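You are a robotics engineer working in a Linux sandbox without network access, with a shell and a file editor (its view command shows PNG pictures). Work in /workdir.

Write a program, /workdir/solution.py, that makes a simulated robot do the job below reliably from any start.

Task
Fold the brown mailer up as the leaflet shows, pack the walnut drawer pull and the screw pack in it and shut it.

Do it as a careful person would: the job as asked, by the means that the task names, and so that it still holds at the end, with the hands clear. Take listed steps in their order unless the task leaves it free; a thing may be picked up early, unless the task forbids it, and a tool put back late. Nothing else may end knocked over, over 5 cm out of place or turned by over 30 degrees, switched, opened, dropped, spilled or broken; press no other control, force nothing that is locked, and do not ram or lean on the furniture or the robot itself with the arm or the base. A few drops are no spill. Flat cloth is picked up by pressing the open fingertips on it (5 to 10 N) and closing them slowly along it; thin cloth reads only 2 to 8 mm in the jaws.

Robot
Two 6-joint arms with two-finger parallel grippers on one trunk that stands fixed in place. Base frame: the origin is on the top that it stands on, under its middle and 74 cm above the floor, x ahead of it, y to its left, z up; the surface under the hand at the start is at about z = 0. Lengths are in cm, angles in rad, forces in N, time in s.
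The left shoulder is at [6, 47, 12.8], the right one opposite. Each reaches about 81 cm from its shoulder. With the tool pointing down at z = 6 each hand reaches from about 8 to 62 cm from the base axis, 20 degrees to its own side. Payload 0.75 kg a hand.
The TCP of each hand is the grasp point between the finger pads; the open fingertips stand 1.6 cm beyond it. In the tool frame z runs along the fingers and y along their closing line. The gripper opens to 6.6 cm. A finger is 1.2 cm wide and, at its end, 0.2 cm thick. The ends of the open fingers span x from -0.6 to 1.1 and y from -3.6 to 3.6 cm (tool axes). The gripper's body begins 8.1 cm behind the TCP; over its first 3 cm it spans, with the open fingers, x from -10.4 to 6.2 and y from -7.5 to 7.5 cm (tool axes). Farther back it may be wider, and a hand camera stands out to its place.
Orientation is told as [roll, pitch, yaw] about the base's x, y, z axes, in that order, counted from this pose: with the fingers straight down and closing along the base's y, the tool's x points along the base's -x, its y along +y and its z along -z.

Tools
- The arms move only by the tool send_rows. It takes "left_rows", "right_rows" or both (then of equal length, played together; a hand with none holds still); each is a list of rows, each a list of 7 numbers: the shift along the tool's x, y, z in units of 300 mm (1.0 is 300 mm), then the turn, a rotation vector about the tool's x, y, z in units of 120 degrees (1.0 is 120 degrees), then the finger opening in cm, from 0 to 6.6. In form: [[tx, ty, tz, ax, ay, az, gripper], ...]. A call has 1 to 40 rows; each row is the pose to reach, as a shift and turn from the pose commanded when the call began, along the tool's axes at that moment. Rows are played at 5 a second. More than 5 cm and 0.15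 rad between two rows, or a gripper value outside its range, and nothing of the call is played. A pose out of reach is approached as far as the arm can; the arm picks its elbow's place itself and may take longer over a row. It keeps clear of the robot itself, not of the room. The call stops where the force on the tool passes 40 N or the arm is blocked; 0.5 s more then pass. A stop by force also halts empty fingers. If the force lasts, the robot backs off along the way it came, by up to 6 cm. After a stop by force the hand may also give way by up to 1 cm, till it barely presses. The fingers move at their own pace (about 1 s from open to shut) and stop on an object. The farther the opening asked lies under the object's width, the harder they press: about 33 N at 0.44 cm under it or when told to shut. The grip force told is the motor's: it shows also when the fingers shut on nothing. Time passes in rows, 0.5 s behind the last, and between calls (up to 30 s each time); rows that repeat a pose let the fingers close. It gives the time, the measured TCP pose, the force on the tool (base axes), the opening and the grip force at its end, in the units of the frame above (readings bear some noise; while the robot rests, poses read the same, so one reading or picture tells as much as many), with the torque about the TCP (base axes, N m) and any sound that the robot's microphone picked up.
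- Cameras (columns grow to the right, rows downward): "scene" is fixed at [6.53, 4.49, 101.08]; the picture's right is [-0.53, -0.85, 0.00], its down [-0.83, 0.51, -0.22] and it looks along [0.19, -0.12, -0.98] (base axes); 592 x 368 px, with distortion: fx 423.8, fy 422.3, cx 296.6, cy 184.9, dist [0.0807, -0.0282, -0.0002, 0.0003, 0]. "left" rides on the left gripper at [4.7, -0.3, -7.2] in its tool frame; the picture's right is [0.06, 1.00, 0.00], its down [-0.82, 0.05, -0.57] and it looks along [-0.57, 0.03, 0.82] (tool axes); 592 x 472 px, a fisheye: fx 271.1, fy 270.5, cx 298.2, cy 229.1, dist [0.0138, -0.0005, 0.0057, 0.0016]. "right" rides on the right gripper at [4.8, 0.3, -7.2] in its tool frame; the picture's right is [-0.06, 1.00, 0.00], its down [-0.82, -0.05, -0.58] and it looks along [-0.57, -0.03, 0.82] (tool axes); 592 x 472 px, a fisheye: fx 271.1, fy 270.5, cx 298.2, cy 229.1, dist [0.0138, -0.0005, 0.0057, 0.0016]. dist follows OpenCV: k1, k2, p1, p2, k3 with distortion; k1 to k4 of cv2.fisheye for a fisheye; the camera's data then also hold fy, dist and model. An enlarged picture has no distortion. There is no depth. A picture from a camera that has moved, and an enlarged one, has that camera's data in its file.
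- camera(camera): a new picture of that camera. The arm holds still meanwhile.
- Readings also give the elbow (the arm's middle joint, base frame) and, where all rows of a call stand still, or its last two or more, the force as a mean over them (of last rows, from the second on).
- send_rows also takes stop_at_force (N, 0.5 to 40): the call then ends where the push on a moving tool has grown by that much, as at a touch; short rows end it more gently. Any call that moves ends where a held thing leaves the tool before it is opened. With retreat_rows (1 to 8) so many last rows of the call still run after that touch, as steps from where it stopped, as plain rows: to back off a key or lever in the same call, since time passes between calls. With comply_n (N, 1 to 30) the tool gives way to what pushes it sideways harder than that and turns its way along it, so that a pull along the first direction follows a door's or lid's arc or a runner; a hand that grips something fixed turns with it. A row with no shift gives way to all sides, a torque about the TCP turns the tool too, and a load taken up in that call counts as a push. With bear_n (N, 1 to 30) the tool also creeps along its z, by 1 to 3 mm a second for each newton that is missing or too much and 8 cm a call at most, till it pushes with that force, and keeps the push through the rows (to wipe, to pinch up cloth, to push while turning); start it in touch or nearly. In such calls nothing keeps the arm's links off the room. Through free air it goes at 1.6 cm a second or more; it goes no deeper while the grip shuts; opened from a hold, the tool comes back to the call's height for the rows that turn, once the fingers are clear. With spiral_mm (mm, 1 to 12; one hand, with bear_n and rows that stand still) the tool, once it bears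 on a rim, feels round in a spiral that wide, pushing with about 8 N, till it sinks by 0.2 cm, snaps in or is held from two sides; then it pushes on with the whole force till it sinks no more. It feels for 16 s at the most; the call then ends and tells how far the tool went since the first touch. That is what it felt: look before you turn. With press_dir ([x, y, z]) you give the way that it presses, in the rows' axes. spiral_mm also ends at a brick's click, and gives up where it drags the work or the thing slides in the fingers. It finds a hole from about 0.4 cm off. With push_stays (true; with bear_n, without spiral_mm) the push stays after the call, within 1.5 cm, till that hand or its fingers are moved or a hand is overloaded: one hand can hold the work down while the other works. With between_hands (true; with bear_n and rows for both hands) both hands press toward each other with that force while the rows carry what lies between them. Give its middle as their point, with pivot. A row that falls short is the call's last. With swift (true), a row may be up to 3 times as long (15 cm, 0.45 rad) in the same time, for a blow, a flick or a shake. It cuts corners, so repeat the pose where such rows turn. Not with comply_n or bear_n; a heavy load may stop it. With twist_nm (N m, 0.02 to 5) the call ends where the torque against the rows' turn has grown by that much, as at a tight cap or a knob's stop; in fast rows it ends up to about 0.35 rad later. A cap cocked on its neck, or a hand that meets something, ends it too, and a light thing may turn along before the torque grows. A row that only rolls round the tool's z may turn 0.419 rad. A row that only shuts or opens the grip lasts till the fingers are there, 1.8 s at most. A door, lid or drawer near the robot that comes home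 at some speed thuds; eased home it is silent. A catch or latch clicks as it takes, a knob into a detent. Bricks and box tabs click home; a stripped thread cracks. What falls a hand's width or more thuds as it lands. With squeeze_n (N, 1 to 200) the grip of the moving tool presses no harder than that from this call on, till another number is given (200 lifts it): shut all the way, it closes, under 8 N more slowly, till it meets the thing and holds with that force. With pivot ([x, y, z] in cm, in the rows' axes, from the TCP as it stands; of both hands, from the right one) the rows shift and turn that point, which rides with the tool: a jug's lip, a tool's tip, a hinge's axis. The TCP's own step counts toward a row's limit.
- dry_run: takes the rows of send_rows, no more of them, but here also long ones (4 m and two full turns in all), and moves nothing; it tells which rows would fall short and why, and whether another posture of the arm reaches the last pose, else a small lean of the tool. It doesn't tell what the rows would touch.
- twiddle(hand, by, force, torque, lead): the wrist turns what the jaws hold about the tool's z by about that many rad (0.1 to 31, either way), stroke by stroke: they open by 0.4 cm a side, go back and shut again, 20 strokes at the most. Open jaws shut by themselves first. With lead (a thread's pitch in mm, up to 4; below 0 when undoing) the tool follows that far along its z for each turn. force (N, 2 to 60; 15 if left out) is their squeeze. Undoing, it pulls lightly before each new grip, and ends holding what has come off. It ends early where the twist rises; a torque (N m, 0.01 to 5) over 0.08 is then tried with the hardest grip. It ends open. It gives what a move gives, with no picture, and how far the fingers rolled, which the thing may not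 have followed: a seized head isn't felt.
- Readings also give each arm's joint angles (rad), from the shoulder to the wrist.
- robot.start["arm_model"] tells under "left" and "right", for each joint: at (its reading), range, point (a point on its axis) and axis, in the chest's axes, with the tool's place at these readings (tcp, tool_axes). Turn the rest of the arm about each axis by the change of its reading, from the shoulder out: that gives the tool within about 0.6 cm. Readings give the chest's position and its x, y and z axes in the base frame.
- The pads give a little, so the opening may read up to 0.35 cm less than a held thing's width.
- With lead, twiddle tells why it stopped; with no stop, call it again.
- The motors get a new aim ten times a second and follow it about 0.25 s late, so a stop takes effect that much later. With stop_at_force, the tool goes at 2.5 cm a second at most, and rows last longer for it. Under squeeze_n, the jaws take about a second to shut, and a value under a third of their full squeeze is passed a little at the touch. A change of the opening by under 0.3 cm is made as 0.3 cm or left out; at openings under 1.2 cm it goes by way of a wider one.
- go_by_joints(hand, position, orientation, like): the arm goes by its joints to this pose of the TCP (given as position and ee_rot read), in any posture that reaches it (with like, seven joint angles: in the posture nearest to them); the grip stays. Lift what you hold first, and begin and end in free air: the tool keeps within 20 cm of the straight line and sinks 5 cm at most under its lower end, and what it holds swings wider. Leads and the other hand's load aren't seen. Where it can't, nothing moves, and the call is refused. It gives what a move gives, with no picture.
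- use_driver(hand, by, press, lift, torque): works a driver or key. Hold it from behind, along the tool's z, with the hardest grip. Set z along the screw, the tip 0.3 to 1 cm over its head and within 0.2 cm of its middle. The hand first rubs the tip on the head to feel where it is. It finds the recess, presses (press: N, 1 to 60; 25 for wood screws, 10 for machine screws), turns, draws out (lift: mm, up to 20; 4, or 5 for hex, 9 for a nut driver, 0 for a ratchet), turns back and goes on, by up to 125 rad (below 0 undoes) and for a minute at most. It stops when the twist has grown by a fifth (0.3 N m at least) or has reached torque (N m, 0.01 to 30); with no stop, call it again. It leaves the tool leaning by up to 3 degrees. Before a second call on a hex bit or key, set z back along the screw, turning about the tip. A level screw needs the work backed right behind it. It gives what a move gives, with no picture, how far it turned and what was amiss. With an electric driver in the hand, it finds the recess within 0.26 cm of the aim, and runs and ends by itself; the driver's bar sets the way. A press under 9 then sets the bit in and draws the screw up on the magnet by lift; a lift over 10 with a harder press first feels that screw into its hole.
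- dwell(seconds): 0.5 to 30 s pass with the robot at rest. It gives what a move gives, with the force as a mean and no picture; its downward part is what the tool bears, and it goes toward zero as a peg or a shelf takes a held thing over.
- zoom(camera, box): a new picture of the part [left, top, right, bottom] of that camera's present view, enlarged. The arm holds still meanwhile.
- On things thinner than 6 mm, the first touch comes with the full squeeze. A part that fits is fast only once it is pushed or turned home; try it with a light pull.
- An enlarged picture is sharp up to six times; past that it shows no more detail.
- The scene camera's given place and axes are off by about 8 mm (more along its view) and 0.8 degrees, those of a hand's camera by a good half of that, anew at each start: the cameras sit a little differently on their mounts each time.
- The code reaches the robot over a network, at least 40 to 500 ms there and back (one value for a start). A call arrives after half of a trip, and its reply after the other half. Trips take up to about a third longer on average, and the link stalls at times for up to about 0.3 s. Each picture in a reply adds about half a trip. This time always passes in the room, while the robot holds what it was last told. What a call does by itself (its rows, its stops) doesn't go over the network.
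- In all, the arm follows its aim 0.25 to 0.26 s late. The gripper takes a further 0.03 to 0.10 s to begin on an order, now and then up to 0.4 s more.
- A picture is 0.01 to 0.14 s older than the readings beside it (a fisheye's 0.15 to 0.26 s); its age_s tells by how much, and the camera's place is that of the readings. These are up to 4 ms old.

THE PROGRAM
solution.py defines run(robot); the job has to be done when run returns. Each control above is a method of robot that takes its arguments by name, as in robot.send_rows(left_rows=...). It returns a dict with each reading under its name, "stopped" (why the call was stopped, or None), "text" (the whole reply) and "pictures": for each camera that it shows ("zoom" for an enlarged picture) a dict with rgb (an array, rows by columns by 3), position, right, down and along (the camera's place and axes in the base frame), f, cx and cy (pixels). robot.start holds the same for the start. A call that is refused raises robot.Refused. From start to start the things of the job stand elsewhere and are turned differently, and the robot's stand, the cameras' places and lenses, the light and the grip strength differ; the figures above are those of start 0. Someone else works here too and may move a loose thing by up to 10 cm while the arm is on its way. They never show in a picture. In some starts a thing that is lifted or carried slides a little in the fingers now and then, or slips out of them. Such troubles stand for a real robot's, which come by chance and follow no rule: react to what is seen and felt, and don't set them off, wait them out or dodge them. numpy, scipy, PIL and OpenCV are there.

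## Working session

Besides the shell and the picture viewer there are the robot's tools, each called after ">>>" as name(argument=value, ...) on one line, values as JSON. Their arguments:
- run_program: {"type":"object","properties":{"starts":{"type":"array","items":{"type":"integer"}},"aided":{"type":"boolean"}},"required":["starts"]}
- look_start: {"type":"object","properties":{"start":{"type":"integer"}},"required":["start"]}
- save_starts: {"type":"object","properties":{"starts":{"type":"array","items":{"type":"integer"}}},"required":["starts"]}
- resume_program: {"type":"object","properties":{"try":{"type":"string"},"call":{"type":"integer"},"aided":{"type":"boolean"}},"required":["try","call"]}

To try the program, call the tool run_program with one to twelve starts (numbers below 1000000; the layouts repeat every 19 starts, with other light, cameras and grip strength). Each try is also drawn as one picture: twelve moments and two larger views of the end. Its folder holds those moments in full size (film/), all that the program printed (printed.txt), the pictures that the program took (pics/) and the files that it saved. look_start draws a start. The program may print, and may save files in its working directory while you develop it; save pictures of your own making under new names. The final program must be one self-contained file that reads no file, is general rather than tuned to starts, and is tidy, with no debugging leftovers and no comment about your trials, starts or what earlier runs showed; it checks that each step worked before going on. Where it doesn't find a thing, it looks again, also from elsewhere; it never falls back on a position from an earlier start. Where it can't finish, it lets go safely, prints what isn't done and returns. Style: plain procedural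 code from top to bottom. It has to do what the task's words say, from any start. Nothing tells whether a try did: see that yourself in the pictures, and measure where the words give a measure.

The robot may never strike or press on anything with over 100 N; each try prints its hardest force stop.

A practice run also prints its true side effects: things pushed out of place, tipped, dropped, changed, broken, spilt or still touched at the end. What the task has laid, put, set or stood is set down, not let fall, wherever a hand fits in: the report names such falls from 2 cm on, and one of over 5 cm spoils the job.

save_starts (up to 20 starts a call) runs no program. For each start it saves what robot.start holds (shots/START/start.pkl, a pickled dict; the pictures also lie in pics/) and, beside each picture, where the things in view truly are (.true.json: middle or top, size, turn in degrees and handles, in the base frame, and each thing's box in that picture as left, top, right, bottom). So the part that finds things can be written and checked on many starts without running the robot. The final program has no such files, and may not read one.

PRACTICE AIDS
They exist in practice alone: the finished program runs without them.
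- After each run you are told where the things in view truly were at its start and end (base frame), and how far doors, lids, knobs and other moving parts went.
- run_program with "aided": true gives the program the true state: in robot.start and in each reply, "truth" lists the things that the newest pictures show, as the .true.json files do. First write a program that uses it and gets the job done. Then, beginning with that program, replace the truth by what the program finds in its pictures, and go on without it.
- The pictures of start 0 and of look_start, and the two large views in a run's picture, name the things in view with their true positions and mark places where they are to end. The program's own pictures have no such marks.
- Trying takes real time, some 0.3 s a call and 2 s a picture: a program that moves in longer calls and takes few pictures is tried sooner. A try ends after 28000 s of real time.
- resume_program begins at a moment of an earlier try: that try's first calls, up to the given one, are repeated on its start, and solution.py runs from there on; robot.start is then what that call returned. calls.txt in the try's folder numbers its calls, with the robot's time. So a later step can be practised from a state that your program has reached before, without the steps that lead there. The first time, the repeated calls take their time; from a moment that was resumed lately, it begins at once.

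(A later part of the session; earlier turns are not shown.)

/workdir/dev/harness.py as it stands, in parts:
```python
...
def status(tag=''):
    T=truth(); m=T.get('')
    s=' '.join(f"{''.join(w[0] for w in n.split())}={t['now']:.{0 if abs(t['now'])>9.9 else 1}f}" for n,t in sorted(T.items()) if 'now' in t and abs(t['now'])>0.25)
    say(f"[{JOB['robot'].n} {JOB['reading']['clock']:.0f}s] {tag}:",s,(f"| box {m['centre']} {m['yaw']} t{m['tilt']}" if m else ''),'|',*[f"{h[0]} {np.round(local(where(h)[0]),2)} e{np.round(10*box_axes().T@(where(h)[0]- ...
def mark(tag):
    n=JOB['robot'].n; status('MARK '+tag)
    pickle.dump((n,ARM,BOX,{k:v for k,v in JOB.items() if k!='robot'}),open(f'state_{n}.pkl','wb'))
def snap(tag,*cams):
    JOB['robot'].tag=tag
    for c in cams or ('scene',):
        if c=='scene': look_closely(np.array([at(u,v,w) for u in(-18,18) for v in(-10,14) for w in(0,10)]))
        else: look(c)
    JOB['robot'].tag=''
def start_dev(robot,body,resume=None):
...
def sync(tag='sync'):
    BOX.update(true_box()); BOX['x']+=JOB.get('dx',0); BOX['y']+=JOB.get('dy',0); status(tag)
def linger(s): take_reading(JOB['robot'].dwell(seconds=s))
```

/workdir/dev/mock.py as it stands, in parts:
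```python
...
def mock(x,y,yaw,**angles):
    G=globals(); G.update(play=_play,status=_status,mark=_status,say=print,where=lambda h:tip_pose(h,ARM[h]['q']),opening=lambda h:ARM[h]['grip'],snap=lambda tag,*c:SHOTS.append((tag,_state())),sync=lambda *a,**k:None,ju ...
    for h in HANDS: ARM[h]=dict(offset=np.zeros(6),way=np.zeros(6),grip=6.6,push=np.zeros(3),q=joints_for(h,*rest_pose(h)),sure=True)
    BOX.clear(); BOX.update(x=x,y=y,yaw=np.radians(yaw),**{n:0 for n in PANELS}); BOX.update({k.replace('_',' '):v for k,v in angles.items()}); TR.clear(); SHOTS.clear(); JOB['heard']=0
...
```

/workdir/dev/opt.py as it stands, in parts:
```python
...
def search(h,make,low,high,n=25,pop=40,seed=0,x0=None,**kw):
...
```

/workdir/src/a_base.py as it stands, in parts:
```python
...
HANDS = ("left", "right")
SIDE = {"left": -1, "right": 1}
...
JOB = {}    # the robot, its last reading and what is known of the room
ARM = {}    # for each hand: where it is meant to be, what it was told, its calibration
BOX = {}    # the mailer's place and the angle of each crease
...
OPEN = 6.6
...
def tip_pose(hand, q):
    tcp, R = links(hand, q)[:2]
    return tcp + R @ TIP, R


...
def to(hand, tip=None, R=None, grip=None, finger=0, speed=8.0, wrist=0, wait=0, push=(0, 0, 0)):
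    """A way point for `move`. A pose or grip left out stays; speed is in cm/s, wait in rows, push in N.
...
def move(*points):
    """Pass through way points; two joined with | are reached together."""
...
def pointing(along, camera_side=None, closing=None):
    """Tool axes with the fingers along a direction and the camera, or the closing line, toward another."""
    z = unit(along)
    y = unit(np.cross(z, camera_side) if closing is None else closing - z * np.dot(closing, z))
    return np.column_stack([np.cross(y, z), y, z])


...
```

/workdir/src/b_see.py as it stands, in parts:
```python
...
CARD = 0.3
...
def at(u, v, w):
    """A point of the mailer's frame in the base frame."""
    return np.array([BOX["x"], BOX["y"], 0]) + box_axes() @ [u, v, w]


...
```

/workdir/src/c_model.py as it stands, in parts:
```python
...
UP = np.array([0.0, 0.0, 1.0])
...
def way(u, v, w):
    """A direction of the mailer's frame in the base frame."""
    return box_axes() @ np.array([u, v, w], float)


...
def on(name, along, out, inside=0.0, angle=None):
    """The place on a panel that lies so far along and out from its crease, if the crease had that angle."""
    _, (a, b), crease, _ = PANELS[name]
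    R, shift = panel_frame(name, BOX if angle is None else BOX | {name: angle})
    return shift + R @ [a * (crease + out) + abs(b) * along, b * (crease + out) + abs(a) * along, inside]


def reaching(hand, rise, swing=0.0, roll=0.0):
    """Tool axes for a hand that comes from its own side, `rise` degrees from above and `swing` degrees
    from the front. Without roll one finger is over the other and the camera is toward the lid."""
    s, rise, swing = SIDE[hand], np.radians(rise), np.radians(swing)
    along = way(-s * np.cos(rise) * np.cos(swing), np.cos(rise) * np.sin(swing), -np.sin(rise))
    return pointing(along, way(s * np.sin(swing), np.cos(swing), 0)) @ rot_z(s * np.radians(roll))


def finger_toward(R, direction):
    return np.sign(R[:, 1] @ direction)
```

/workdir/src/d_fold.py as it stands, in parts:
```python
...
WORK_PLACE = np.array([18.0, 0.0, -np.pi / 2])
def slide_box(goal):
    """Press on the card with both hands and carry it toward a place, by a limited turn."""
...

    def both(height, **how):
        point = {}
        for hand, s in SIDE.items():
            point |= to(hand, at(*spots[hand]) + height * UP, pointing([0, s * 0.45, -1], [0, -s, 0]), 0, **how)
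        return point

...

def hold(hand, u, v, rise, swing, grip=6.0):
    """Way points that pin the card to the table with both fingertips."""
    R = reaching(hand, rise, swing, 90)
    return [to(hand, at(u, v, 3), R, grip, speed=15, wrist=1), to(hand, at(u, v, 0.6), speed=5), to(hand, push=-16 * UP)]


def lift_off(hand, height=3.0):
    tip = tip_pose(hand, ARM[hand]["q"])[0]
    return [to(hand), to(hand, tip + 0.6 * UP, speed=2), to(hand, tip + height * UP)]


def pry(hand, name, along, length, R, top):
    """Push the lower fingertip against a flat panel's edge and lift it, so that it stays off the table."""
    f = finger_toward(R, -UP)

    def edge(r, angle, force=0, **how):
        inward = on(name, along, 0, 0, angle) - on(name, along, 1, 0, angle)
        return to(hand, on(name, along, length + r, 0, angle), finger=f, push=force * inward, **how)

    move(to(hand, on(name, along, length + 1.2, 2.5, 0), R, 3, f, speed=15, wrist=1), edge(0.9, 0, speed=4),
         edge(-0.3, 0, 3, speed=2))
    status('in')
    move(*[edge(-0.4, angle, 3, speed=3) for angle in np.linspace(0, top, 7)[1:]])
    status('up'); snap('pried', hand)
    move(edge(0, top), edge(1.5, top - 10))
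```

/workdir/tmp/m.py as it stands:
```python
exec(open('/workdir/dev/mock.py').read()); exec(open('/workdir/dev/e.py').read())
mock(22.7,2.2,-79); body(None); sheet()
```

>>> resume_program(try="006_start7", call=20, aided=true)

```text
start 7: the program ran to its end; ended at 68 s after 21 calls; force stops 0; side effects: none; picture: runs/015_start7/film.png
truly, at the start (base frame, cm): brown mailer middle [22.4, 2.1, 0.2], turned -79.0 degrees; walnut drawer pull middle [21.8, -26.9, 1.3], turned -45.0 degrees; brown mailer inside top [22.8, 2.2, 0.3], turned -79.0 degrees; screw pack middle [35.0, -23.5, 1.1], turned -108.0 degrees; brown mailer lid middle [37.6, 4.9, 0.2], turned to -0.0 degrees (shut 90.0, open 0.0); brown mailer back wall middle [30.1, 3.5, 0.2], turned to -0.0 degrees (shut 90.0, open 0.0); brown mailer right lid wing middle [39.5, -5.0, 0.2], turned to 0.0 degrees (shut 90.0, open 0.0); brown mailer right back ear middle [32.0, -7.5, 0.2], turned to 0.0 degrees (shut 90.0, open 0.0); brown mailer tuck flap middle [44.7, 6.3, 0.2], turned to -0.0 degrees (shut 90.0, open 0.0); brown mailer left lid wing middle [35.8, 14.9, 0.2], turned to 0.0 degrees (shut 90.0, open 0.0); brown mailer left back ear middle [27.9, 14.5, 0.2], turned to 0.0 degrees (shut 90.0, open 0.0); brown mailer right outer wall middle [24.6, -9.7, 0.2], turned to -0.0 degrees (shut 90.0, open 0.0); brown mailer right wall top middle [25.2, -12.7, 0.2], turned to -0.0 degrees (shut 90.0, open 0.0); brown mailer left outer wall middle [20.2, 13.9, 0.2], turned to -0.0 degrees (shut 90.0, open 0.0); brown mailer right inner wall middle [25.7, -15.5, 0.2], turned to 0.0 degrees (shut 90.0, open 0.0); mailer leaflet middle [61.2, 6.6, 13.3], turned -93.0 degrees
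truly, at the end (base frame, cm): brown mailer middle [22.5, 2.1, 0.2], turned -79.0 degrees; walnut drawer pull middle [21.8, -26.9, 1.3], turned -45.0 degrees; brown mailer inside top [22.9, 2.2, 0.3], turned -79.0 degrees; screw pack middle [35.0, -23.5, 1.1], turned -108.0 degrees; brown mailer back wall middle [30.2, 3.7, 0.2], turned to 0.0 degrees (shut 90.0, open 0.0); brown mailer left outer wall middle [20.1, 13.9, 0.2], turned to 0.1 degrees (shut 90.0, open 0.0); brown mailer left back ear middle [27.8, 14.6, 0.2], turned to 0.1 degrees (shut 90.0, open 0.0); brown mailer front wall middle [14.9, 0.6, 0.2], turned to 0.1 degrees (shut 90.0, open 0.0); brown mailer left wall top middle [19.6, 16.8, 0.2], turned to -0.0 degrees (shut 90.0, open 0.0); brown mailer left front ear middle [12.8, 11.6, 0.2], turned to 0.0 degrees (shut 90.0, open 0.0); brown mailer lid middle [37.7, 5.2, 0.2], turned to 0.0 degrees (shut 90.0, open 0.0); brown mailer left inner wall middle [19.0, 19.7, 0.2], turned to -0.0 degrees (shut 90.0, open 0.0); brown mailer left lid wing middle [35.7, 15.1, 0.2], turned to 0.0 degrees (shut 90.0, open 0.0); brown mailer right outer wall middle [24.9, -9.6, 0.2], turned to 0.0 degrees (shut 90.0, open 0.0); brown mailer right back ear middle [32.2, -7.4, 0.2], turned to 0.0 degrees (shut 90.0, open 0.0); brown mailer right front ear middle [17.2, -10.4, 0.2], turned to 0.0 degrees (shut 90.0, open 0.0)
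truly, parts that move: brown mailer lid turns from 90 (shut) to 0 (open) degrees: -0 at the start, -0 to -0 on the way, 0 at the end; brown mailer back wall turns from 90 (shut) to 0 (open) degrees: -0 at the start, -0 to -0 on the way, 0 at the end; brown mailer right lid wing turns from 90 (shut) to 0 (open) degrees: 0 at the start, 0 to 0 on the way, 0 at the end; brown mailer right back ear turns from 90 (shut) to 0 (open) degrees: 0 at the start, 0 to 0 on the way, 0 at the end; brown mailer tuck flap turns from 90 (shut) to 0 (open) degrees: -0 at the start, -0 to -0 on the way, -0 at the end; brown mailer left lid wing turns from 90 (shut) to 0 (open) degrees: 0 at the start, 0 to 0 on the way, 0 at the end; brown mailer left back ear turns from 90 (shut) to 0 (open) degrees: 0 at the start, 0 to 0.1 on the way, 0.1 at the end; brown mailer right outer wall turns from 90 (shut) to 0 (open) degrees: -0 at the start, -0 to 0.1 on the way, 0 at the end
```

```bash
cd /workdir && ./see | cut -c1-110
```

```text
runs/015_start7
[22 31s] vert open:  | box [22.4, 2.1, 0.2] -79.0 t0 | l [-3.04  1.8   0.22] e[ 0 -2 -1] g5.98 r [42.96  0.32 
[23 32s] pull:  | box [21.9, 3.3, 0.2] -79.0 t0 | l [-4.72  1.41  0.24] e[ 2 -1 -1] g6.01 r [42.97  0.3  21.99
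[24 34s] push:  | box [22.4, 2.2, 0.2] -79.0 t0 | l [-3.44  1.77  0.23] e[-4 -2 -1] g6.01 r [42.97  0.29 21.98
[25 35s] sync:  | box [22.4, 2.1, 0.2] -79.0 t0 | l [-2.95  1.91  3.33] e[ 0 -1  0] g6.01 r [42.97  0.   21.98
[26 39s] vert shut:  | box [22.4, 2.1, 0.2] -79.0 t0 | l [-3.02  1.87  0.21] e[ 0 -1 -1] g0.00 r [42.99 -0.06 
[27 40s] pull:  | box [21.9, 3.3, 0.2] -79.0 t0 | l [-4.73  1.5   0.22] e[ 2 -1 -1] g0.00 r [42.99 -0.07 21.97
[28 42s] push:  | box [22.4, 2.3, 0.2] -79.0 t0 | l [-3.48  1.76  0.21] e[-5 -2 -1] g0.00 r [43.   -0.07 21.97
[29 44s] sync:  | box [22.4, 2.2, 0.2] -79.0 t0 | l [-2.83  1.89  3.27] e[ 1 -1  0] g0.00 r [43.1  -0.1  21.97
[30 46s] lean open:  | box [22.4, 2.2, 0.2] -79.0 t0 | l [-3.02  1.98  0.49] e[0 0 0] g5.94 r [43.1  -0.12 21.
[31 48s] pull:  | box [21.8, 3.5, 0.2] -79.0 t0 | l [-4.78  1.59  0.52] e[2 0 0] g5.94 r [43.1  -0.12 21.97] e
[32 49s] push:  | box [22.4, 2.3, 0.2] -79.0 t0 | l [-3.42  1.95  0.49] e[-4  0  0] g5.96 r [43.1  -0.13 21.98
[33 51s] sync:  | box [22.4, 2.2, 0.2] -79.0 t0 | l [-3.09  2.    3.44] e[-1  0 -1] g5.94 r [43.11 -0.13 21.98
[34 54s] lean shut:  | box [22.4, 2.2, 0.2] -79.0 t0 | l [-3.03  1.94  0.5 ] e[ 0 -1  0] g0.00 r [43.09 -0.12 
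[35 56s] pull:  | box [21.8, 3.5, 0.2] -79.0 t0 | l [-4.75  1.55  0.52] e[2 0 0] g0.00 r [43.09 -0.13 21.97] e
[36 57s] push:  | box [22.5, 2.2, 0.2] -79.0 t0 | l [-3.34  1.92  0.49] e[-3 -1  0] g0.00 r [43.1  -0.13 21.98
[37 59s] sync:  | box [22.5, 2.1, 0.2] -79.0 t0 | l [-3.15  2.    3.49] e[0 1 0] g0.00 r [42.99 -0.21 21.98] e
[38 64s] chisel:  | box [22.5, 2.2, 0.2] -79.0 t0 | l [-3.12  1.89  0.25] e[-1 -1 -1] g0.00 r [42.98 -0.22 21.
[39 65s] pull:  | box [21.9, 3.5, 0.2] -79.0 t0 | l [-4.86  1.48  0.29] e[ 1 -1 -1] g0.00 r [42.98 -0.22 21.99
[40 66s] push:  | box [22.5, 2.2, 0.2] -79.0 t0 | l [-3.46  1.83  0.27] e[-5 -2 -1] g0.00 r [42.99 -0.23 21.99
[41 68s] sync:  | box [22.5, 2.1, 0.2] -79.0 t0 | l [-3.02  2.02  3.33] e[ 0  0 -1] g0.00 r [42.99 -0.23 21.99
```

```bash
cd /workdir && python3 - <<'EOF'
s=open('src/d_fold.py').read()
old=s[s.index('    def both(height'):s.index('def hold(')]
new='''    begin_at = {h: at(*spots[h]) for h in HANDS}

    def both(height, force=0, drag=0, **how):
        point = {}
        for hand, s in SIDE.items():
            tip = at(*spots[hand])
            ahead = (tip - begin_at[hand]) / max(np.linalg.norm(tip - begin_at[hand]), 0.5)
            point |= to(hand, tip + height * UP, pointing([0, s * 0.45, -1], [0, -s, 0]), 0,
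                        push=force * (drag * ahead - UP), **how)
        return point

    move(both(6, speed=18, wrist=1), both(0.5, speed=6), both(0.5, 6)); status('down')
    for t in np.linspace(0, 1, 5)[1:]:
        BOX.update(zip(("x", "y", "yaw"), start + t * change))
        move(both(0.5, 6, 0.6, speed=5)); status('drag')
    for f in (4, 2, 1, 0):
        move(both(0.5, f, 0.6)); status('ease')
    move(both(0.9, speed=0.5), both(4))


'''
open('src/d_fold.py','w').write(s.replace(old,new))
EOF
cat > dev/e.py <<'EOF'
def body(robot):
    for h in HANDS: ARM[h]['push']=np.zeros(3)
    JOB.update(dx=0.33,dy=0.08)
    L,Rr='left','right'
    slide_box(WORK_PLACE); sync('slid')
    slide_box(WORK_PLACE); sync('slid'); mark('placed')
def run(robot): start_dev(robot,body,'/workdir/runs/006_start7/state_20.pkl')
EOF
./mk dev/e.py
```

```text
(no output)
```

>>> resume_program(try="006_start7", call=20, aided=true)

```text
start 7: the program ran to its end; ended at 46 s after 20 calls; force stops 0; side effects: none; picture: runs/016_start7/film.png
truly, at the start (base frame, cm): brown mailer middle [22.4, 2.1, 0.2], turned -79.0 degrees; walnut drawer pull middle [21.8, -26.9, 1.3], turned -45.0 degrees; brown mailer inside top [22.8, 2.2, 0.3], turned -79.0 degrees; screw pack middle [35.0, -23.5, 1.1], turned -108.0 degrees; brown mailer lid middle [37.6, 4.9, 0.2], turned to -0.0 degrees (shut 90.0, open 0.0); brown mailer back wall middle [30.1, 3.5, 0.2], turned to -0.0 degrees (shut 90.0, open 0.0); brown mailer right lid wing middle [39.5, -5.0, 0.2], turned to 0.0 degrees (shut 90.0, open 0.0); brown mailer right back ear middle [32.0, -7.5, 0.2], turned to 0.0 degrees (shut 90.0, open 0.0); brown mailer tuck flap middle [44.7, 6.3, 0.2], turned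 to -0.0 degrees (shut 90.0, open 0.0); brown mailer left lid wing middle [35.8, 14.9, 0.2], turned to 0.0 degrees (shut 90.0, open 0.0); brown mailer left back ear middle [27.9, 14.5, 0.2], turned to 0.0 degrees (shut 90.0, open 0.0); brown mailer right outer wall middle [24.6, -9.7, 0.2], turned to -0.0 degrees (shut 90.0, open 0.0); brown mailer right wall top middle [25.2, -12.7, 0.2], turned to -0.0 degrees (shut 90.0, open 0.0); brown mailer left outer wall middle [20.2, 13.9, 0.2], turned to -0.0 degrees (shut 90.0, open 0.0); brown mailer right inner wall middle [25.7, -15.5, 0.2], turned to 0.0 degrees (shut 90.0, open 0.0); mailer leaflet middle [61.2, 6.6, 13.3], turned -93.0 degrees
truly, at the end (base frame, cm): brown mailer middle [17.6, 0.0, 0.2], turned -90.0 degrees; walnut drawer pull middle [21.8, -26.9, 1.3], turned -45.0 degrees; brown mailer inside top [18.0, 0.0, 0.3], turned -90.0 degrees; screw pack middle [35.0, -23.5, 1.1], turned -108.0 degrees; brown mailer right outer wall middle [17.6, -12.0, 0.2], turned to 0.0 degrees (shut 90.0, open 0.0); brown mailer left outer wall middle [17.7, 12.0, 0.2], turned to 0.0 degrees (shut 90.0, open 0.0); brown mailer left back ear middle [25.3, 11.2, 0.2], turned to 0.1 degrees (shut 90.0, open 0.0); brown mailer right wall top middle [17.6, -15.0, 0.2], turned to 0.0 degrees (shut 90.0, open 0.0); brown mailer right back ear middle [25.2, -11.2, 0.2], turned to 0.0 degrees (shut 90.0, open 0.0); brown mailer left wall top middle [17.7, 15.0, 0.2], turned to 0.0 degrees (shut 90.0, open 0.0); brown mailer right inner wall middle [17.6, -17.9, 0.2], turned to -0.0 degrees (shut 90.0, open 0.0); brown mailer left inner wall middle [17.7, 17.9, 0.2], turned to 0.0 degrees (shut 90.0, open 0.0); brown mailer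 right front ear middle [9.9, -11.2, 0.2], turned to 0.0 degrees (shut 90.0, open 0.0); brown mailer left front ear middle [10.0, 11.3, 0.2], turned to 0.0 degrees (shut 90.0, open 0.0); brown mailer back wall middle [25.5, 0.0, 0.2], turned to 0.0 degrees (shut 90.0, open 0.0); brown mailer left lid wing middle [33.2, 10.1, 0.2], turned to 0.1 degrees (shut 90.0, open 0.0)
truly, parts that move: brown mailer lid turns from 90 (shut) to 0 (open) degrees: -0 at the start, -0 to -0 on the way, -0 at the end; brown mailer back wall turns from 90 (shut) to 0 (open) degrees: -0 at the start, -0 to 0.1 on the way, 0 at the end; brown mailer right lid wing turns from 90 (shut) to 0 (open) degrees: 0 at the start, 0 to 0 on the way, 0 at the end; brown mailer right back ear turns from 90 (shut) to 0 (open) degrees: 0 at the start, 0 to 0 on the way, 0 at the end; brown mailer tuck flap turns from 90 (shut) to 0 (open) degrees: -0 at the start, -0 to -0 on the way, -0 at the end; brown mailer left lid wing turns from 90 (shut) to 0 (open) degrees: 0 at the start, 0 to 0.1 on the way, 0.1 at the end; brown mailer left back ear turns from 90 (shut) to 0 (open) degrees: 0 at the start, 0 to 0.1 on the way, 0.1 at the end; brown mailer right outer wall turns from 90 (shut) to 0 (open) degrees: -0 at the start, -0 to -0 on the way, 0 at the end
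```

```bash
cd /workdir && ./see
```

```text
runs/016_start7
[21 27s] down:  | box [22.4, 2.1, 0.2] -79.0 t0 | l [-8.53  2.77  0.51] e[-1  0  0] g0.00 r [8.46 1.07 0.54] e[ 0 -1  0] g0.00
[22 28s] drag:  | box [21.2, 1.6, 0.2] -81.0 t0 | l [-8.32  2.07  0.54] e[ 1 -7  0] g0.00 r [8.31 0.85 0.54] e[-2 -4  0] g0.00
[23 29s] drag:  | box [20.1, 1.1, 0.2] -82.0 t0 | l [-8.29  1.84  0.52] e[  2 -10   0] g0.00 r [8.21 0.68 0.57] e[-3 -5  1] g0.00
[24 30s] drag:  | box [19.1, 0.6, 0.2] -84.0 t0 | l [-8.33  1.79  0.51] e[  1 -10   0] g0.00 r [8.21 0.68 0.58] e[-3 -5  1] g0.00
[25 31s] drag:  | box [18.2, 0.1, 0.2] -85.0 t0 | l [-8.22  1.73  0.54] e[  2 -11   0] g0.00 r [8.24 0.57 0.59] e[-2 -6  1] g0.00
[26 32s] ease:  | box [18.2, 0.1, 0.2] -85.0 t0 | l [-8.18  1.76  0.55] e[  3 -10   1] g0.00 r [8.26 0.55 0.58] e[-2 -7  1] g0.00
[27 33s] ease:  | box [18.3, 0.1, 0.2] -85.0 t0 | l [-8.49  2.6   0.56] e[ 0 -2  1] g0.00 r [8.44 1.12 0.6 ] e[ 0 -1  1] g0.00
[28 33s] ease:  | box [18.3, 0.1, 0.2] -85.0 t0 | l [-8.47  2.67  0.56] e[ 0 -1  1] g0.00 r [8.44 1.13 0.62] e[ 0 -1  1] g0.00
[29 34s] ease:  | box [18.3, 0.1, 0.2] -85.0 t0 | l [-8.34  2.84  0.69] e[1 1 2] g0.00 r [8.47 1.2  0.62] e[0 0 1] g0.00
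[30 36s] slid:  | box [18.3, 0.1, 0.2] -85.0 t0 | l [-8.11  2.91  3.93] e[ 0  0 -1] g0.00 r [ 8.73 -0.08  3.97] e[1 1 0] g0.00
[31 38s] down:  | box [18.3, 0.1, 0.2] -85.0 t0 | l [-8.62  2.42  0.51] e[-1  1  0] g0.00 r [8.62 1.68 0.52] e[1 1 0] g0.00
[32 39s] drag:  | box [18.2, 0.1, 0.2] -86.0 t0 | l [-8.72  2.4   0.51] e[-2  0  0] g0.00 r [8.55 1.65 0.54] e[1 0 0] g0.00
[33 40s] drag:  | box [17.9, 0.2, 0.2] -88.0 t0 | l [-8.75  2.37  0.51] e[-3  0  0] g0.00 r [8.4  1.2  0.56] e[-1 -4  1] g0.00
[34 40s] drag:  | box [17.6, 0.2, 0.2] -89.0 t0 | l [-8.79  2.34  0.5 ] e[-3  0  0] g0.00 r [8.33 1.01 0.55] e[-2 -6  0] g0.00
[35 41s] drag:  | box [17.5, 0.1, 0.2] -91.0 t0 | l [-8.72  2.38  0.48] e[-2  0  0] g0.00 r [8.38 0.92 0.57] e[-1 -7  1] g0.00
[36 42s] ease:  | box [17.5, 0.1, 0.2] -91.0 t0 | l [-8.7   2.39  0.49] e[-2  0  0] g0.00 r [8.39 0.91 0.57] e[-1 -7  1] g0.00
[37 43s] ease:  | box [17.6, 0.0, 0.2] -90.0 t0 | l [-8.62  2.45  0.53] e[-1  1  0] g0.00 r [8.41 1.05 0.56] e[-1 -6  1] g0.00
[38 44s] ease:  | box [17.6, 0.0, 0.2] -90.0 t0 | l [-8.57  2.45  0.56] e[-1  1  1] g0.00 r [8.52 1.59 0.62] e[0 0 1] g0.00
[39 44s] ease:  | box [17.6, 0.0, 0.2] -90.0 t0 | l [-8.5   2.44  0.6 ] e[0 1 1] g0.00 r [8.53 1.7  0.67] e[0 1 2] g0.00
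[40 46s] slid:  | box [17.6, 0.0, 0.2] -90.0 t0 | l [-8.43  2.33  3.9 ] e[ 0 -1 -1] g0.00 r [8.61 1.79 3.96] e[0 1 0] g0.00
[40 46s] MARK placed:  | box [17.6, 0.0, 0.2] -90.0 t0 | l [-8.43  2.33  3.9 ] e[ 0 -1 -1] g0.00 r [8.61 1.79 3.96] e[0 1 0] g0.00
```

```bash
cd /workdir && cat > tmp/o.py <<'EOF'
exec(open('/workdir/dev/opt.py').read())
mock(18,0,-90)
L,Rr=HANDS
for wall,sg in(('front',-1),('back',1)):
  W=wall+' wall'; E=f'right {wall} ear'
  for roll in(0,180):
    def mk(e0,s0,e1,s1,r1,e2,s2,r2):
        R0=reaching(Rr,e0,s0,roll); f=finger_toward(R0,-UP); K=np.array([[e0,s0,roll],[e1,s1,roll+r1],[e2,s2,roll+r2]])
        P=[(at(14.6,sg*7.7,.15),R0,6.6,f,{}),(on(E,sg*7.7,4.9,0,45),R0,6.6,f,{E:45})]
        return P+[(on(W,7.8,4.4,-0.2-0.5*np.sin(np.radians(a)),a),reaching(Rr,*[np.interp(a,(22,90,155),k) for k in K.T]),6.6,f,{W:a,E:np.interp(a,(0,60,100),(32,30,0)),'lid':0 if sg<0 else min(0,70-a)}) for a in(22,45,68,90,112,135,155)]
    print(wall,roll); search(Rr,mk,(28,-40,15,-60,-60,25,-60,-60),(38,50,80,70,60,80,70,60),n=20,soft={'lid':3,'right lid wing':3})
print('holder front')
search(L,lambda u,v,e,s:[(at(u,v,.6),reaching(L,e,s,90),6,0,{'front wall':a}) for a in(120,140,160)],(-6,3,40,-90),(-5,6,90,90),n=8,pop=20)
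BOX['front wall']=92
for roll in(90,-90): search(L,lambda u,v,e,s:[(at(u,v,.6),reaching(L,e,s,roll),5,0,{'back wall':a}) for a in(70,)],(-7,-2,40,-90),(-5,2,90,90),n=8,pop=20)
EOF
time python3 tmp/o.py
```

```text
front 0
best [ 32.6  34.8  23.1  20.1  -1.7  35.   30.9 -35.5] -0.34
   [-1.99  0.79  1.14] tab=0.2 ftab=1.6
   [-1.82  0.71  0.88] 
   [-1.84  0.73  0.92] tab=1.4 pole=0.8 fin/fw=0.2
   [-2.03  0.72  0.99] pole=1.4 fin/rfe=2.0
   [-2.29  0.7   1.11] 
   [-2.6   0.72  1.27] 
   [-2.45  0.61  0.95] fin/rfe=1.7
   [-2.3   0.54  0.62] pole=2.0
   [-2.16  0.51  0.35] pole=2.0
front 180
best [33.7 40.8 45.2 41.3 56.  60.9 62.6  8.2] -0.25
   [ 1.32 -0.81  1.07] tab=0.3 ftab=1.9
   [ 1.48 -0.77  0.81] 
   [ 1.47 -0.78  0.85] tab=1.6 pole=0.6 fin/fw=0.3
   [ 1.57 -0.68  1.01] pole=1.0
   [ 1.69 -0.6   1.16] pole=1.8
   [ 1.81 -0.52  1.3 ] 
   [ 2.13 -0.59  0.75] 
   [ 2.35 -0.66  0.32] 
   [ 2.49 -0.72  0.  ] 
back 0
best [ 28.8  -7.2  15.3 -20.4  10.3  32.3  -2.2  53.5] -1.28
   [-1.37 -0.91 -1.06] tab=-0.5 ftab=0.5
   [-1.44 -0.85 -0.87] 
   [-1.36 -0.81 -0.89] tab=0.8 body/rlw=1.2 fin/rbe=-0.5
   [-1.4  -0.94 -0.84] tab=1.4 body/rlw=-0.5 fin/rbe=0.3
   [-1.43 -1.06 -0.82] tab=1.7 body/rlw=0.4 fin/bw=0.6
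   [-1.44 -1.17 -0.8 ] tab=1.4 body/rlw=1.3 fin/rbe=1.0
   [-1.35 -0.98 -0.52] body/rlw=0.7 fin/rbe=0.0
   [-1.23 -0.79 -0.25] body/rlw=0.3 fin/rbe=1.5
   [-1.1  -0.64 -0.04] body/rlw=0.1 fin/rbe=1.0
back 180
best [ 31.5 -26.9  19.8   1.3 -60.   31.5   4.6 -59.1] -0.68
   [-1.83 -1.07  2.26] tab=-0.0 ftab=1.3
   [-1.86 -1.07  2.42] 
   [-1.82 -1.03  2.44] tab=1.3 body/rlw=0.7 fin/bw=-0.1
   [-1.57 -0.94  1.98] tab=1.8 body/rlw=0.6
   [-1.22 -0.88  1.43] body/rlw=1.0
   [-0.78 -0.89  0.84] body/riw=1.8 fin/rbe=1.4
   [-0.7  -0.76  0.86] body/rlw=1.5 fin/rbe=0.9
   [-0.61 -0.65  0.84] body/rlw=1.3 fin/rbe=1.2
   [-0.51 -0.57  0.81] body/rlw=0.8 fin/rbe=1.5
holder front
best [-6.   6.  90.  89.8] 4.72
   [ 0.    1.06 -1.15] 
   [ 0.    1.06 -1.15] 
   [ 0.    1.06 -1.15] 
best [ -5.7  -2.   76.5 -90. ] 0.77
   [-0.25  1.11  2.03] pole=1.1 body/l=1.2
best [-7.   1.6 78.3 72.1] 1.05
   [0.23 0.85 1.97] body/l=1.4 fin/fw=1.5
real	0m18.373s
user	0m18.379s
sys	0m0.114s
```

```bash
cd /workdir && python3 - <<'EOF'
s=open('src/d_fold.py').read()
old=s[s.index("    move(both(6, speed=18"):s.index('def hold(')]
new='''    path = [both(6, speed=18, wrist=1), both(0.5, speed=6), both(0.5, 6)]
    for t in np.linspace(0, 1, 5)[1:]:
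        BOX.update(zip(("x", "y", "yaw"), start + t * change))
        path.append(both(0.5, 6, speed=5))
    return move(*path, both(0.5, 6, wait=1), both(0.5, 4), both(0.5, 2), both(0.5), both(0.9, speed=1), both(5))


'''
s=s.replace(old,new).replace("force=0, drag=0,","force=0,").replace("drag * ahead","0.55 * ahead")
s=s.replace("def pry(hand, name, along, length, R, top):","def pry(hand, name, along, length, R, top, wrist=-1):").replace("R, 3, f, speed=15, wrist=1)","R, OPEN, f, speed=15, wrist=wrist)")
s=s.replace("to(hand, at(u, v, 0.6), speed=5)","to(hand, at(u, v, CARD + 0.5 * np.cos(np.radians(rise))), speed=5)")
open('src/d_fold.py','w').write(s)
EOF
cat > dev/e.py <<'EOF'
def raise_wall(wall,sg,keys,rehold=None):
    L,Rr='left','right'
    W=wall+' wall'; E=f'right {wall} ear'; K=np.array(keys,float)
    R0=reaching(Rr,*K[0]); f=finger_toward(R0,-UP)
    pry(Rr,E,sg*7.6,4.66,R0,45); sync('rest')
    move(to(Rr,at(14.6,sg*7.6,0.12),finger=f,speed=5),to(Rr,at(13.1,sg*7.6,0.12),finger=f,speed=3)); status('under')
    for u,v,w in((12,7.9,0.9),(10.5,8.5,1.7),(9,9,1.9),(7.8,9.2,1.7)):
        move(to(Rr,at(u,sg*v,w),finger=f,speed=3)); status('plough')
    def B(a,**k): BOX[W]=a; return to(Rr,on(W,7.6,4.4,-0.2-0.5*np.sin(np.radians(a)),a),reaching(Rr,*[np.interp(a,(22,90,155),k) for k in K.T]),finger=f,speed=4)
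    for a in(35,50,70,90,112,135,153):
        move(B(a)); status(f'{a}')
        if a==70 and rehold: move(B(50),B(30)); rehold(); move(B(50),B(70)); status('again')
        if a in(50,112,153): snap(f'{wall}{a}',L)
    linger(12); status('held')
    move(*[B(a) for a in(135,112,90,70)]); BOX[W]=90; sync('let go')
    move(to(Rr,tip_pose(Rr,ARM[Rr]['q'])[0]+way(10,0,3))); sync('away'); snap('end',L,'scene'); mark(wall)
def body(robot):
    L,Rr='left','right'
    move(to(Rr,at(20,-5,10),speed=15))
    move(*hold(L,-5,3,75,80)); sync()
    raise_wall('front',-1,((35,20,0),(30,25,0),(35,30,-30)))
    move(*lift_off(L,6),*hold(L,-5.5,-0.5,76,-90,5)); sync()
    move(to(Rr,at(22,0,10),speed=15))
    raise_wall('back',1,((35,-10,180),(22,-15,175),(32,-10,170)),lambda:move(*lift_off(L,7),*hold(L,-16,0,65,-25)))
def run(robot): start_dev(robot,body,'/workdir/runs/016_start7/state_40.pkl')
EOF
sed -i 's/mock(22.7,2.2,-79)/mock(18,0,-90)/' tmp/m.py; python3 tmp/m.py; ./mk dev/e.py
```

```text
in: 13.6s [ 0.3  0.9 -1.3] [ 0.6 -0.6 -1.9] rq5=0.02 | r.fin+/rfe-0.3
up: 1.2s [ 0.3  0.9 -1.3] [ 0.8 -0.5 -2.1]  |
under: 2.0s [ 0.3  0.9 -1.3] [ 0.6 -0.6 -1.9]  | r.fin+/rfe-0.3
plough: 0.6s [ 0.3  0.9 -1.3] [ 0.7 -0.6 -1.9]  |
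plough: 0.8s [ 0.3  0.9 -1.3] [ 0.8 -0.5 -2. ]  |
plough: 0.6s [ 0.3  0.9 -1.3] [ 0.9 -0.5 -2.1]  |
plough: 0.6s [ 0.3  0.9 -1.3] [ 0.9 -0.5 -2.1]  |
35: 0.2s [ 0.3  0.9 -1.3] [ 0.9 -0.5 -2.1]  | r.fin+/fw-0.3 r.fin+/rfe-0.6
50: 0.4s [ 0.3  0.9 -1.3] [ 0.9 -0.5 -2.1]  | r.fin+/fw-0.2 r.fin+/rfe-0.3
70: 0.4s [ 0.3  0.9 -1.3] [ 0.9 -0.5 -2.1]  |
90: 0.4s [ 0.3  0.9 -1.3] [ 0.9 -0.6 -2.1] hands=3.43 |
112: 0.4s [ 0.3  0.9 -1.3] [ 0.9 -0.5 -2.3] hands=2.54 |
135: 0.6s [ 0.3  0.9 -1.3] [ 0.9 -0.5 -2.5] hands=1.84 |
153: 0.4s [ 0.3  0.9 -1.3] [ 0.9 -0.5 -2.7] hands=1.59 |
held: 0.0s [ 0.3  0.9 -1.3] [ 0.9 -0.5 -2.7] hands=1.66 |
front: 3.2s [ 0.3  0.9 -1.3] [ 1.2 -0.5 -2.5] hands=1.59 |
in: 21.6s [-0.3  1.1  2.1] [-1.5 -0.8  2.3] rq5=0.13 rlim=0.08 | l.fin-/f-0.0 l.fin+/f-0.0 r.fin-/rbe-0.3
up: 1.2s [-0.3  1.1  2.1] [-1.6 -0.8  2.5]  | l.fin-/f-0.0 l.fin+/f-0.0
under: 2.0s [-0.3  1.1  2.1] [-1.5 -0.8  2.3]  | l.fin-/f-0.0 l.fin+/f-0.0 r.fin-/rbe-0.3
plough: 0.6s [-0.3  1.1  2.1] [-1.6 -0.8  2.3]  | l.fin-/f-0.0 l.fin+/f-0.0
plough: 0.8s [-0.3  1.1  2.1] [-1.6 -0.8  2.4]  | l.fin-/f-0.0 l.fin+/f-0.0
plough: 0.6s [-0.3  1.1  2.1] [-1.6 -0.8  2.5]  | l.fin-/f-0.0 l.fin+/f-0.0
plough: 0.6s [-0.3  1.1  2.1] [-1.6 -0.7  2.5]  | l.fin-/f-0.0 l.fin+/f-0.0
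35: 0.2s [-0.3  1.1  2.1] [-1.6 -0.8  2.4]  | l.fin-/f-0.0 l.fin+/f-0.0 r.fin-/bw-0.4 r.fin-/rbe-0.6 r.fin-/rlw-0.1
50: 0.4s [-0.3  1.1  2.1] [-1.5 -0.8  2.3]  | l.fin-/f-0.0 l.fin+/f-0.0 r.fin-/bw-0.3 r.fin-/rbe-0.7
70: 0.4s [-0.3  1.1  2.1] [-1.5 -0.9  2.3] hands=3.69 | l.fin-/f-0.0 l.fin+/f-0.0 l.eye/l0.2 r.fin-/bw-0.0 r.fin-/rbe-0.3 r.fin+/rlw-0.3 r.rail/rlw0.2
again: 6.6s [-0.7  0.6  1.6] [-1.5 -0.9  2.3]  | r.fin-/bw-0.0 r.fin-/rbe-0.3 r.fin+/rlw-0.3 r.rail/rlw0.2
90: 0.6s [-0.7  0.6  1.6] [-1.4 -1.   2.1]  | r.fin+/l-0.7 r.fin+/rlw-1.0
112: 0.6s [-0.7  0.6  1.6] [-1.4 -0.9  2.1]  |
135: 0.6s [-0.7  0.6  1.6] [-1.3 -0.8  2.1]  | r.fin-/bw-0.0
153: 0.6s [-0.7  0.6  1.6] [-1.3 -0.7  2.1]  | r.fin-/bw-0.0 r.fin-/rbe-0.0
held: 0.0s [-0.7  0.6  1.6] [-1.3 -0.7  2.1]  | r.fin-/bw-0.0 r.fin-/rbe-0.0
back: 3.8s [-0.7  0.6  1.6] [-1.7 -1.1  2.3]  |
```

```bash
cd /workdir && sed -i 's/hold(L,-5,3,75,80)/hold(L,-7,3.5,70,-20)/; s/move(to(Rr,at(22,0,10),speed=15))/move(to(Rr,at(20,-5,16),speed=15),to(Rr,at(20,5,16),reaching(Rr,35,-10,180),speed=15,wrist=-1))/' dev/e.py && python3 tmp/m.py | grep -E "=" ; ./mk dev/e.py
```

```text
in: 13.2s [-0.4  0.7  1.1] [ 0.6 -0.6 -1.9] rq5=0.02 | l.fin-/f-0.0 r.fin+/rfe-0.3
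in: 89.4s [-0.3  1.1  2.1] [-1.5 -0.8  2.3] rlim=-0.22 | l.fin-/f-0.0 l.fin+/f-0.0 r.fin-/rbe-0.3
70: 0.4s [-0.3  1.1  2.1] [-1.5 -0.9  2.3] hands=3.69 | l.fin-/f-0.0 l.fin+/f-0.0 l.eye/l0.2 r.fin-/bw-0.0 r.fin-/rbe-0.3 r.fin+/rlw-0.3 r.rail/rlw0.2
```

>>> resume_program(try="016_start7", call=40, aided=true)

```text
start 7: the program ran to its end; ended at 232 s after 65 calls; force stops 0; side effects: order box left roll is still touched; order box left inner is still touched; picture: runs/017_start7/film.png
truly, at the start (base frame, cm): brown mailer middle [22.4, 2.1, 0.2], turned -79.0 degrees; walnut drawer pull middle [21.8, -26.9, 1.3], turned -45.0 degrees; brown mailer inside top [22.8, 2.2, 0.3], turned -79.0 degrees; screw pack middle [35.0, -23.5, 1.1], turned -108.0 degrees; brown mailer lid middle [37.6, 4.9, 0.2], turned to -0.0 degrees (shut 90.0, open 0.0); brown mailer back wall middle [30.1, 3.5, 0.2], turned to -0.0 degrees (shut 90.0, open 0.0); brown mailer right lid wing middle [39.5, -5.0, 0.2], turned to 0.0 degrees (shut 90.0, open 0.0); brown mailer right back ear middle [32.0, -7.5, 0.2], turned to 0.0 degrees (shut 90.0, open 0.0); brown mailer tuck flap middle [44.7, 6.3, 0.2], turned to -0.0 degrees (shut 90.0, open 0.0); brown mailer left lid wing middle [35.8, 14.9, 0.2], turned to 0.0 degrees (shut 90.0, open 0.0); brown mailer left back ear middle [27.9, 14.5, 0.2], turned to 0.0 degrees (shut 90.0, open 0.0); brown mailer right outer wall middle [24.6, -9.7, 0.2], turned to -0.0 degrees (shut 90.0, open 0.0); brown mailer right wall top middle [25.2, -12.7, 0.2], turned to -0.0 degrees (shut 90.0, open 0.0); brown mailer left outer wall middle [20.2, 13.9, 0.2], turned to -0.0 degrees (shut 90.0, open 0.0); brown mailer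 right inner wall middle [25.7, -15.5, 0.2], turned to 0.0 degrees (shut 90.0, open 0.0); mailer leaflet middle [61.2, 6.6, 13.3], turned -93.0 degrees
truly, at the end (base frame, cm): brown mailer middle [19.1, 0.6, 0.2], turned -87.0 degrees; walnut drawer pull middle [21.8, -26.9, 1.3], turned -45.0 degrees; brown mailer inside top [19.5, 0.6, 0.4], turned -87.0 degrees; screw pack middle [35.0, -23.5, 1.1], turned -108.0 degrees; brown mailer left inner wall middle [18.1, 18.4, 0.1], turned to 1.0 degrees (shut 90.0, open 0.0); brown mailer left wall top middle [18.2, 15.5, 0.1], turned to -0.3 degrees (shut 90.0, open 0.0); brown mailer left outer wall middle [18.4, 12.6, 0.2], turned to -0.6 degrees (shut 90.0, open 0.0); brown mailer left back ear middle [26.1, 12.2, 0.2], turned to 0.1 degrees (shut 90.0, open 0.0); brown mailer left front ear middle [10.8, 11.3, 0.2], turned to 0.0 degrees (shut 90.0, open 0.0); brown mailer right inner wall middle [20.1, -17.3, 0.2], turned to -0.0 degrees (shut 90.0, open 0.0); brown mailer right wall top middle [20.0, -14.4, 0.2], turned to -0.0 degrees (shut 90.0, open 0.0); brown mailer right back ear middle [27.3, -8.8, 2.3], turned to 67.9 degrees (shut 90.0, open 0.0); brown mailer right outer wall middle [19.8, -11.4, 0.2], turned to 0.2 degrees (shut 90.0, open 0.0); brown mailer left lid wing middle [34.0, 11.6, 0.2], turned to 0.1 degrees (shut 90.0, open 0.0); brown mailer right lid wing middle [35.2, -8.6, 0.2], turned to 0.1 degrees (shut 90.0, open 0.0); brown mailer right front ear middle [12.1, -10.0, 2.1], turned to 57.2 degrees (shut 90.0, open 0.0)
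truly, parts that move: brown mailer lid turns from 90 (shut) to 0 (open) degrees: -0 at the start, -0 to 0.1 on the way, 0 at the end; brown mailer back wall turns from 90 (shut) to 0 (open) degrees: -0 at the start, -0 to 0.7 on the way, -0 at the end; brown mailer right lid wing turns from 90 (shut) to 0 (open) degrees: 0 at the start, 0 to 0.1 on the way, 0.1 at the end; brown mailer right back ear turns from 90 (shut) to 0 (open) degrees: 0 at the start, 0 to 132.2 on the way, 67.9 at the end; brown mailer tuck flap turns from 90 (shut) to 0 (open) degrees: -0 at the start, -0 to -0 on the way, -0 at the end; brown mailer left lid wing turns from 90 (shut) to 0 (open) degrees: 0 at the start, 0 to 0.1 on the way, 0.1 at the end; brown mailer left back ear turns from 90 (shut) to 0 (open) degrees: 0 at the start, 0 to 0.1 on the way, 0.1 at the end; brown mailer right outer wall turns from 90 (shut) to 0 (open) degrees: -0 at the start, -0 to 0.2 on the way, 0.2 at the end
```

```bash
cd /workdir && ./see | sed 's/| l .* r \[/| r [/'
```

```text
runs/017_start7
[42 50s] sync:  | box [17.6, 0.0, 0.2] -90.0 t0 | r [20.03 -5.09  9.85] e[ 0 -1 -2] g0.00
[43 55s] in:  | box [17.6, 0.1, 0.2] -91.0 t0 | r [11.69 -7.18  2.89] e[ 1 -2  0] g6.51
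[44 57s] up: rfe=31 | box [17.6, 0.2, 0.2] -91.0 t0 | r [10.72 -7.38  5.39] e[ 5 -4 -5] g6.60
[46 58s] rest: rfe=9.9 | box [17.6, 0.3, 0.2] -91.0 t0 | r [12.68 -6.84  6.37] e[ 0 -1  0] g6.56
[47 60s] under: rfe=9.9 | box [17.6, 0.3, 0.2] -91.0 t0 | r [11.73 -7.02  2.89] e[4 0 1] g6.49
[48 62s] plough: rfe=20 | box [17.6, 0.3, 0.2] -91.0 t0 | r [10.37 -7.26  3.54] e[ 2  0 -1] g6.58
[49 63s] plough: bw=0.7 rfe=38 | box [17.5, 0.3, 0.2] -92.0 t1 | r [ 8.94 -7.71  4.31] e[ 2  2 -1] g6.60
[50 64s] plough: fw=0.4 rfe=70 | box [17.4, 0.4, 0.2] -93.0 t0 | r [ 7.55 -8.17  4.39] e[ 3  2 -2] g6.58
[51 65s] plough: rfe=117 | box [17.3, 0.4, 0.2] -93.0 t0 | r [ 6.25 -8.41  4.21] e[ 2  2 -2] g6.58
[52 66s] 35: fw=0.4 rfe=116 | box [17.3, 0.4, 0.2] -93.0 t0 | r [ 6.11 -8.37  4.79] e[ 2  0 -2] g6.58
[53 67s] 50: fw=1.2 rfe=113 | box [17.3, 0.4, 0.2] -93.0 t0 | r [ 5.9  -7.86  5.93] e[ 0 -1  0] g6.58
[55 68s] 70: fw=1.4 rfe=108 | box [17.3, 0.4, 0.2] -93.0 t0 | r [ 6.03 -6.69  6.76] e[ 0 -1 -1] g6.56
[56 69s] 90: fw=1.5 rfe=107 | box [17.3, 0.4, 0.2] -93.0 t0 | r [ 6.08 -5.18  7.42] e[0 0 0] g6.58
[57 71s] 112: fw=0.7 rfe=74 | box [17.3, 0.4, 0.2] -93.0 t0 | r [ 5.83 -3.79  7.19] e[ 0  1 -1] g6.56
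[59 72s] 135: fw=0.7 rfe=62 | box [17.3, 0.4, 0.2] -93.0 t0 | r [ 5.6  -2.63  6.17] e[ 1  0 -1] g6.56
[60 73s] 153: fw=0.7 rfe=62 | box [17.3, 0.4, 0.2] -93.0 t0 | r [ 5.45 -2.08  4.73] e[ 1 -1 -2] g6.56
[62 86s] held: fw=0.7 rfe=62 | box [17.3, 0.4, 0.2] -93.0 t0 | r [ 5.27 -2.02  4.84] e[-1  0 -1] g6.56
[63 88s] let go: rfe=58 | box [17.3, 0.4, 0.2] -93.0 t0 | r [ 6.38 -6.08  6.84] e[1 0 0] g6.56
[64 90s] away: rfe=57 | box [17.3, 0.4, 0.2] -93.0 t0 | r [16.25 -6.14  9.79] e[-1 -1 -1] g6.56
[66 90s] MARK front: rfe=57 | box [17.3, 0.4, 0.2] -93.0 t0 | r [16.25 -6.14  9.79] e[-1 -1 -1] g6.56
[67 96s] sync: rfe=57 | box [17.3, 0.4, 0.2] -93.0 t0 | r [16.39 -6.06  9.74] e[ 1  0 -1] g6.56
[79 187s] in:  | box [17.4, 0.5, 0.2] -93.0 t0 | r [11.65  7.1   2.88] e[ 2 -2  0] g6.56
[80 189s] up: rbe=37 | box [17.5, 0.6, 0.2] -92.0 t0 | r [10.52  7.33  5.76] e[ 4  1 -1] g6.58
[82 191s] rest: rbe=13 | box [17.5, 0.6, 0.2] -92.0 t0 | r [12.45  6.87  6.39] e[-1  0  0] g6.56
[83 193s] under: rbe=13 | box [17.5, 0.6, 0.2] -92.0 t0 | r [11.55  7.66  2.87] e[3 4 0] g6.56
[84 194s] plough: rbe=20 | box [17.5, 0.6, 0.2] -92.0 t0 | r [10.25  7.56  3.51] e[ 1  0 -1] g6.58
[85 195s] plough: rbe=40 | box [17.5, 0.6, 0.2] -92.0 t0 | r [8.86 8.13 4.12] e[ 2 -1 -3] g6.60
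[86 196s] plough: rbe=87 | box [17.5, 0.6, 0.2] -92.0 t0 | r [7.33 8.63 4.42] e[ 2 -1 -2] g6.58
[87 198s] plough: rbe=132 | box [17.5, 0.6, 0.2] -92.0 t0 | r [6.1  8.82 4.25] e[ 2 -1 -2] g6.58
[88 198s] 35: rbe=127 | box [17.5, 0.6, 0.2] -92.0 t0 | r [5.94 8.74 4.98] e[ 1  1 -1] g6.58
[89 199s] 50: rbe=116 | box [17.5, 0.6, 0.2] -92.0 t0 | r [6.07 8.13 6.13] e[0 2 1] g6.58
[91 201s] 70: rbe=112 | box [17.5, 0.6, 0.2] -92.0 t0 | r [6.26 6.98 7.07] e[0 2 1] g6.58
[94 209s] again: liw=0.5 lwt=-0.5 rbe=111 | box [17.5, 0.6, 0.2] -92.0 t0 | r [6.26 6.96 7.05] e[0 2 0] g6.56
[95 210s] 90: liw=0.6 lwt=-0.5 rbe=110 | box [17.5, 0.6, 0.2] -92.0 t0 | r [6.38 5.37 7.68] e[-1  1  1] g6.56
[96 212s] 112: liw=0.6 lwt=-0.5 rbe=90 rfe=57 | box [17.5, 0.6, 0.2] -92.0 t0 | r [6.3  3.47 7.49] e[0 1 0] g6.56
[98 213s] 135: liw=0.6 lwt=-0.5 rbe=77 rfe=57 | box [17.5, 0.6, 0.2] -92.0 t0 | r [6.13 1.57 6.56] e[ 0 -1  0] g6.56
[99 214s] 153: liw=0.6 lwt=-0.5 rbe=77 rfe=57 | box [17.5, 0.6, 0.2] -92.0 t0 | r [5.96 0.52 5.5 ] e[-1  0  2] g6.56
[101 227s] held: liw=0.6 lwt=-0.5 rbe=77 rfe=57 | box [17.5, 0.7, 0.2] -92.0 t0 | r [6.09 0.46 5.39] e[ 1 -1  1] g6.56
[102 230s] let go: liw=0.9 low=-0.5 lwt=-0.4 rbe=79 rfe=57 | box [19.0, 0.6, 0.2] -87.0 t0 | r [6.18 3.46 7.45] e[ -6 -12   4] g6.47
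[103 232s] away: liw=1.0 low=-0.6 lwt=-0.3 rbe=68 rfe=57 | box [19.1, 0.6, 0.2] -87.0 t0 | r [16.69  4.66 10.07] e[0 1 0] g6.56
[105 232s] MARK back: liw=1.0 low=-0.6 lwt=-0.3 rbe=68 rfe=57 | box [19.1, 0.6, 0.2] -87.0 t0 | r [16.69  4.66 10.07] e[0 1 0] g6.56
```

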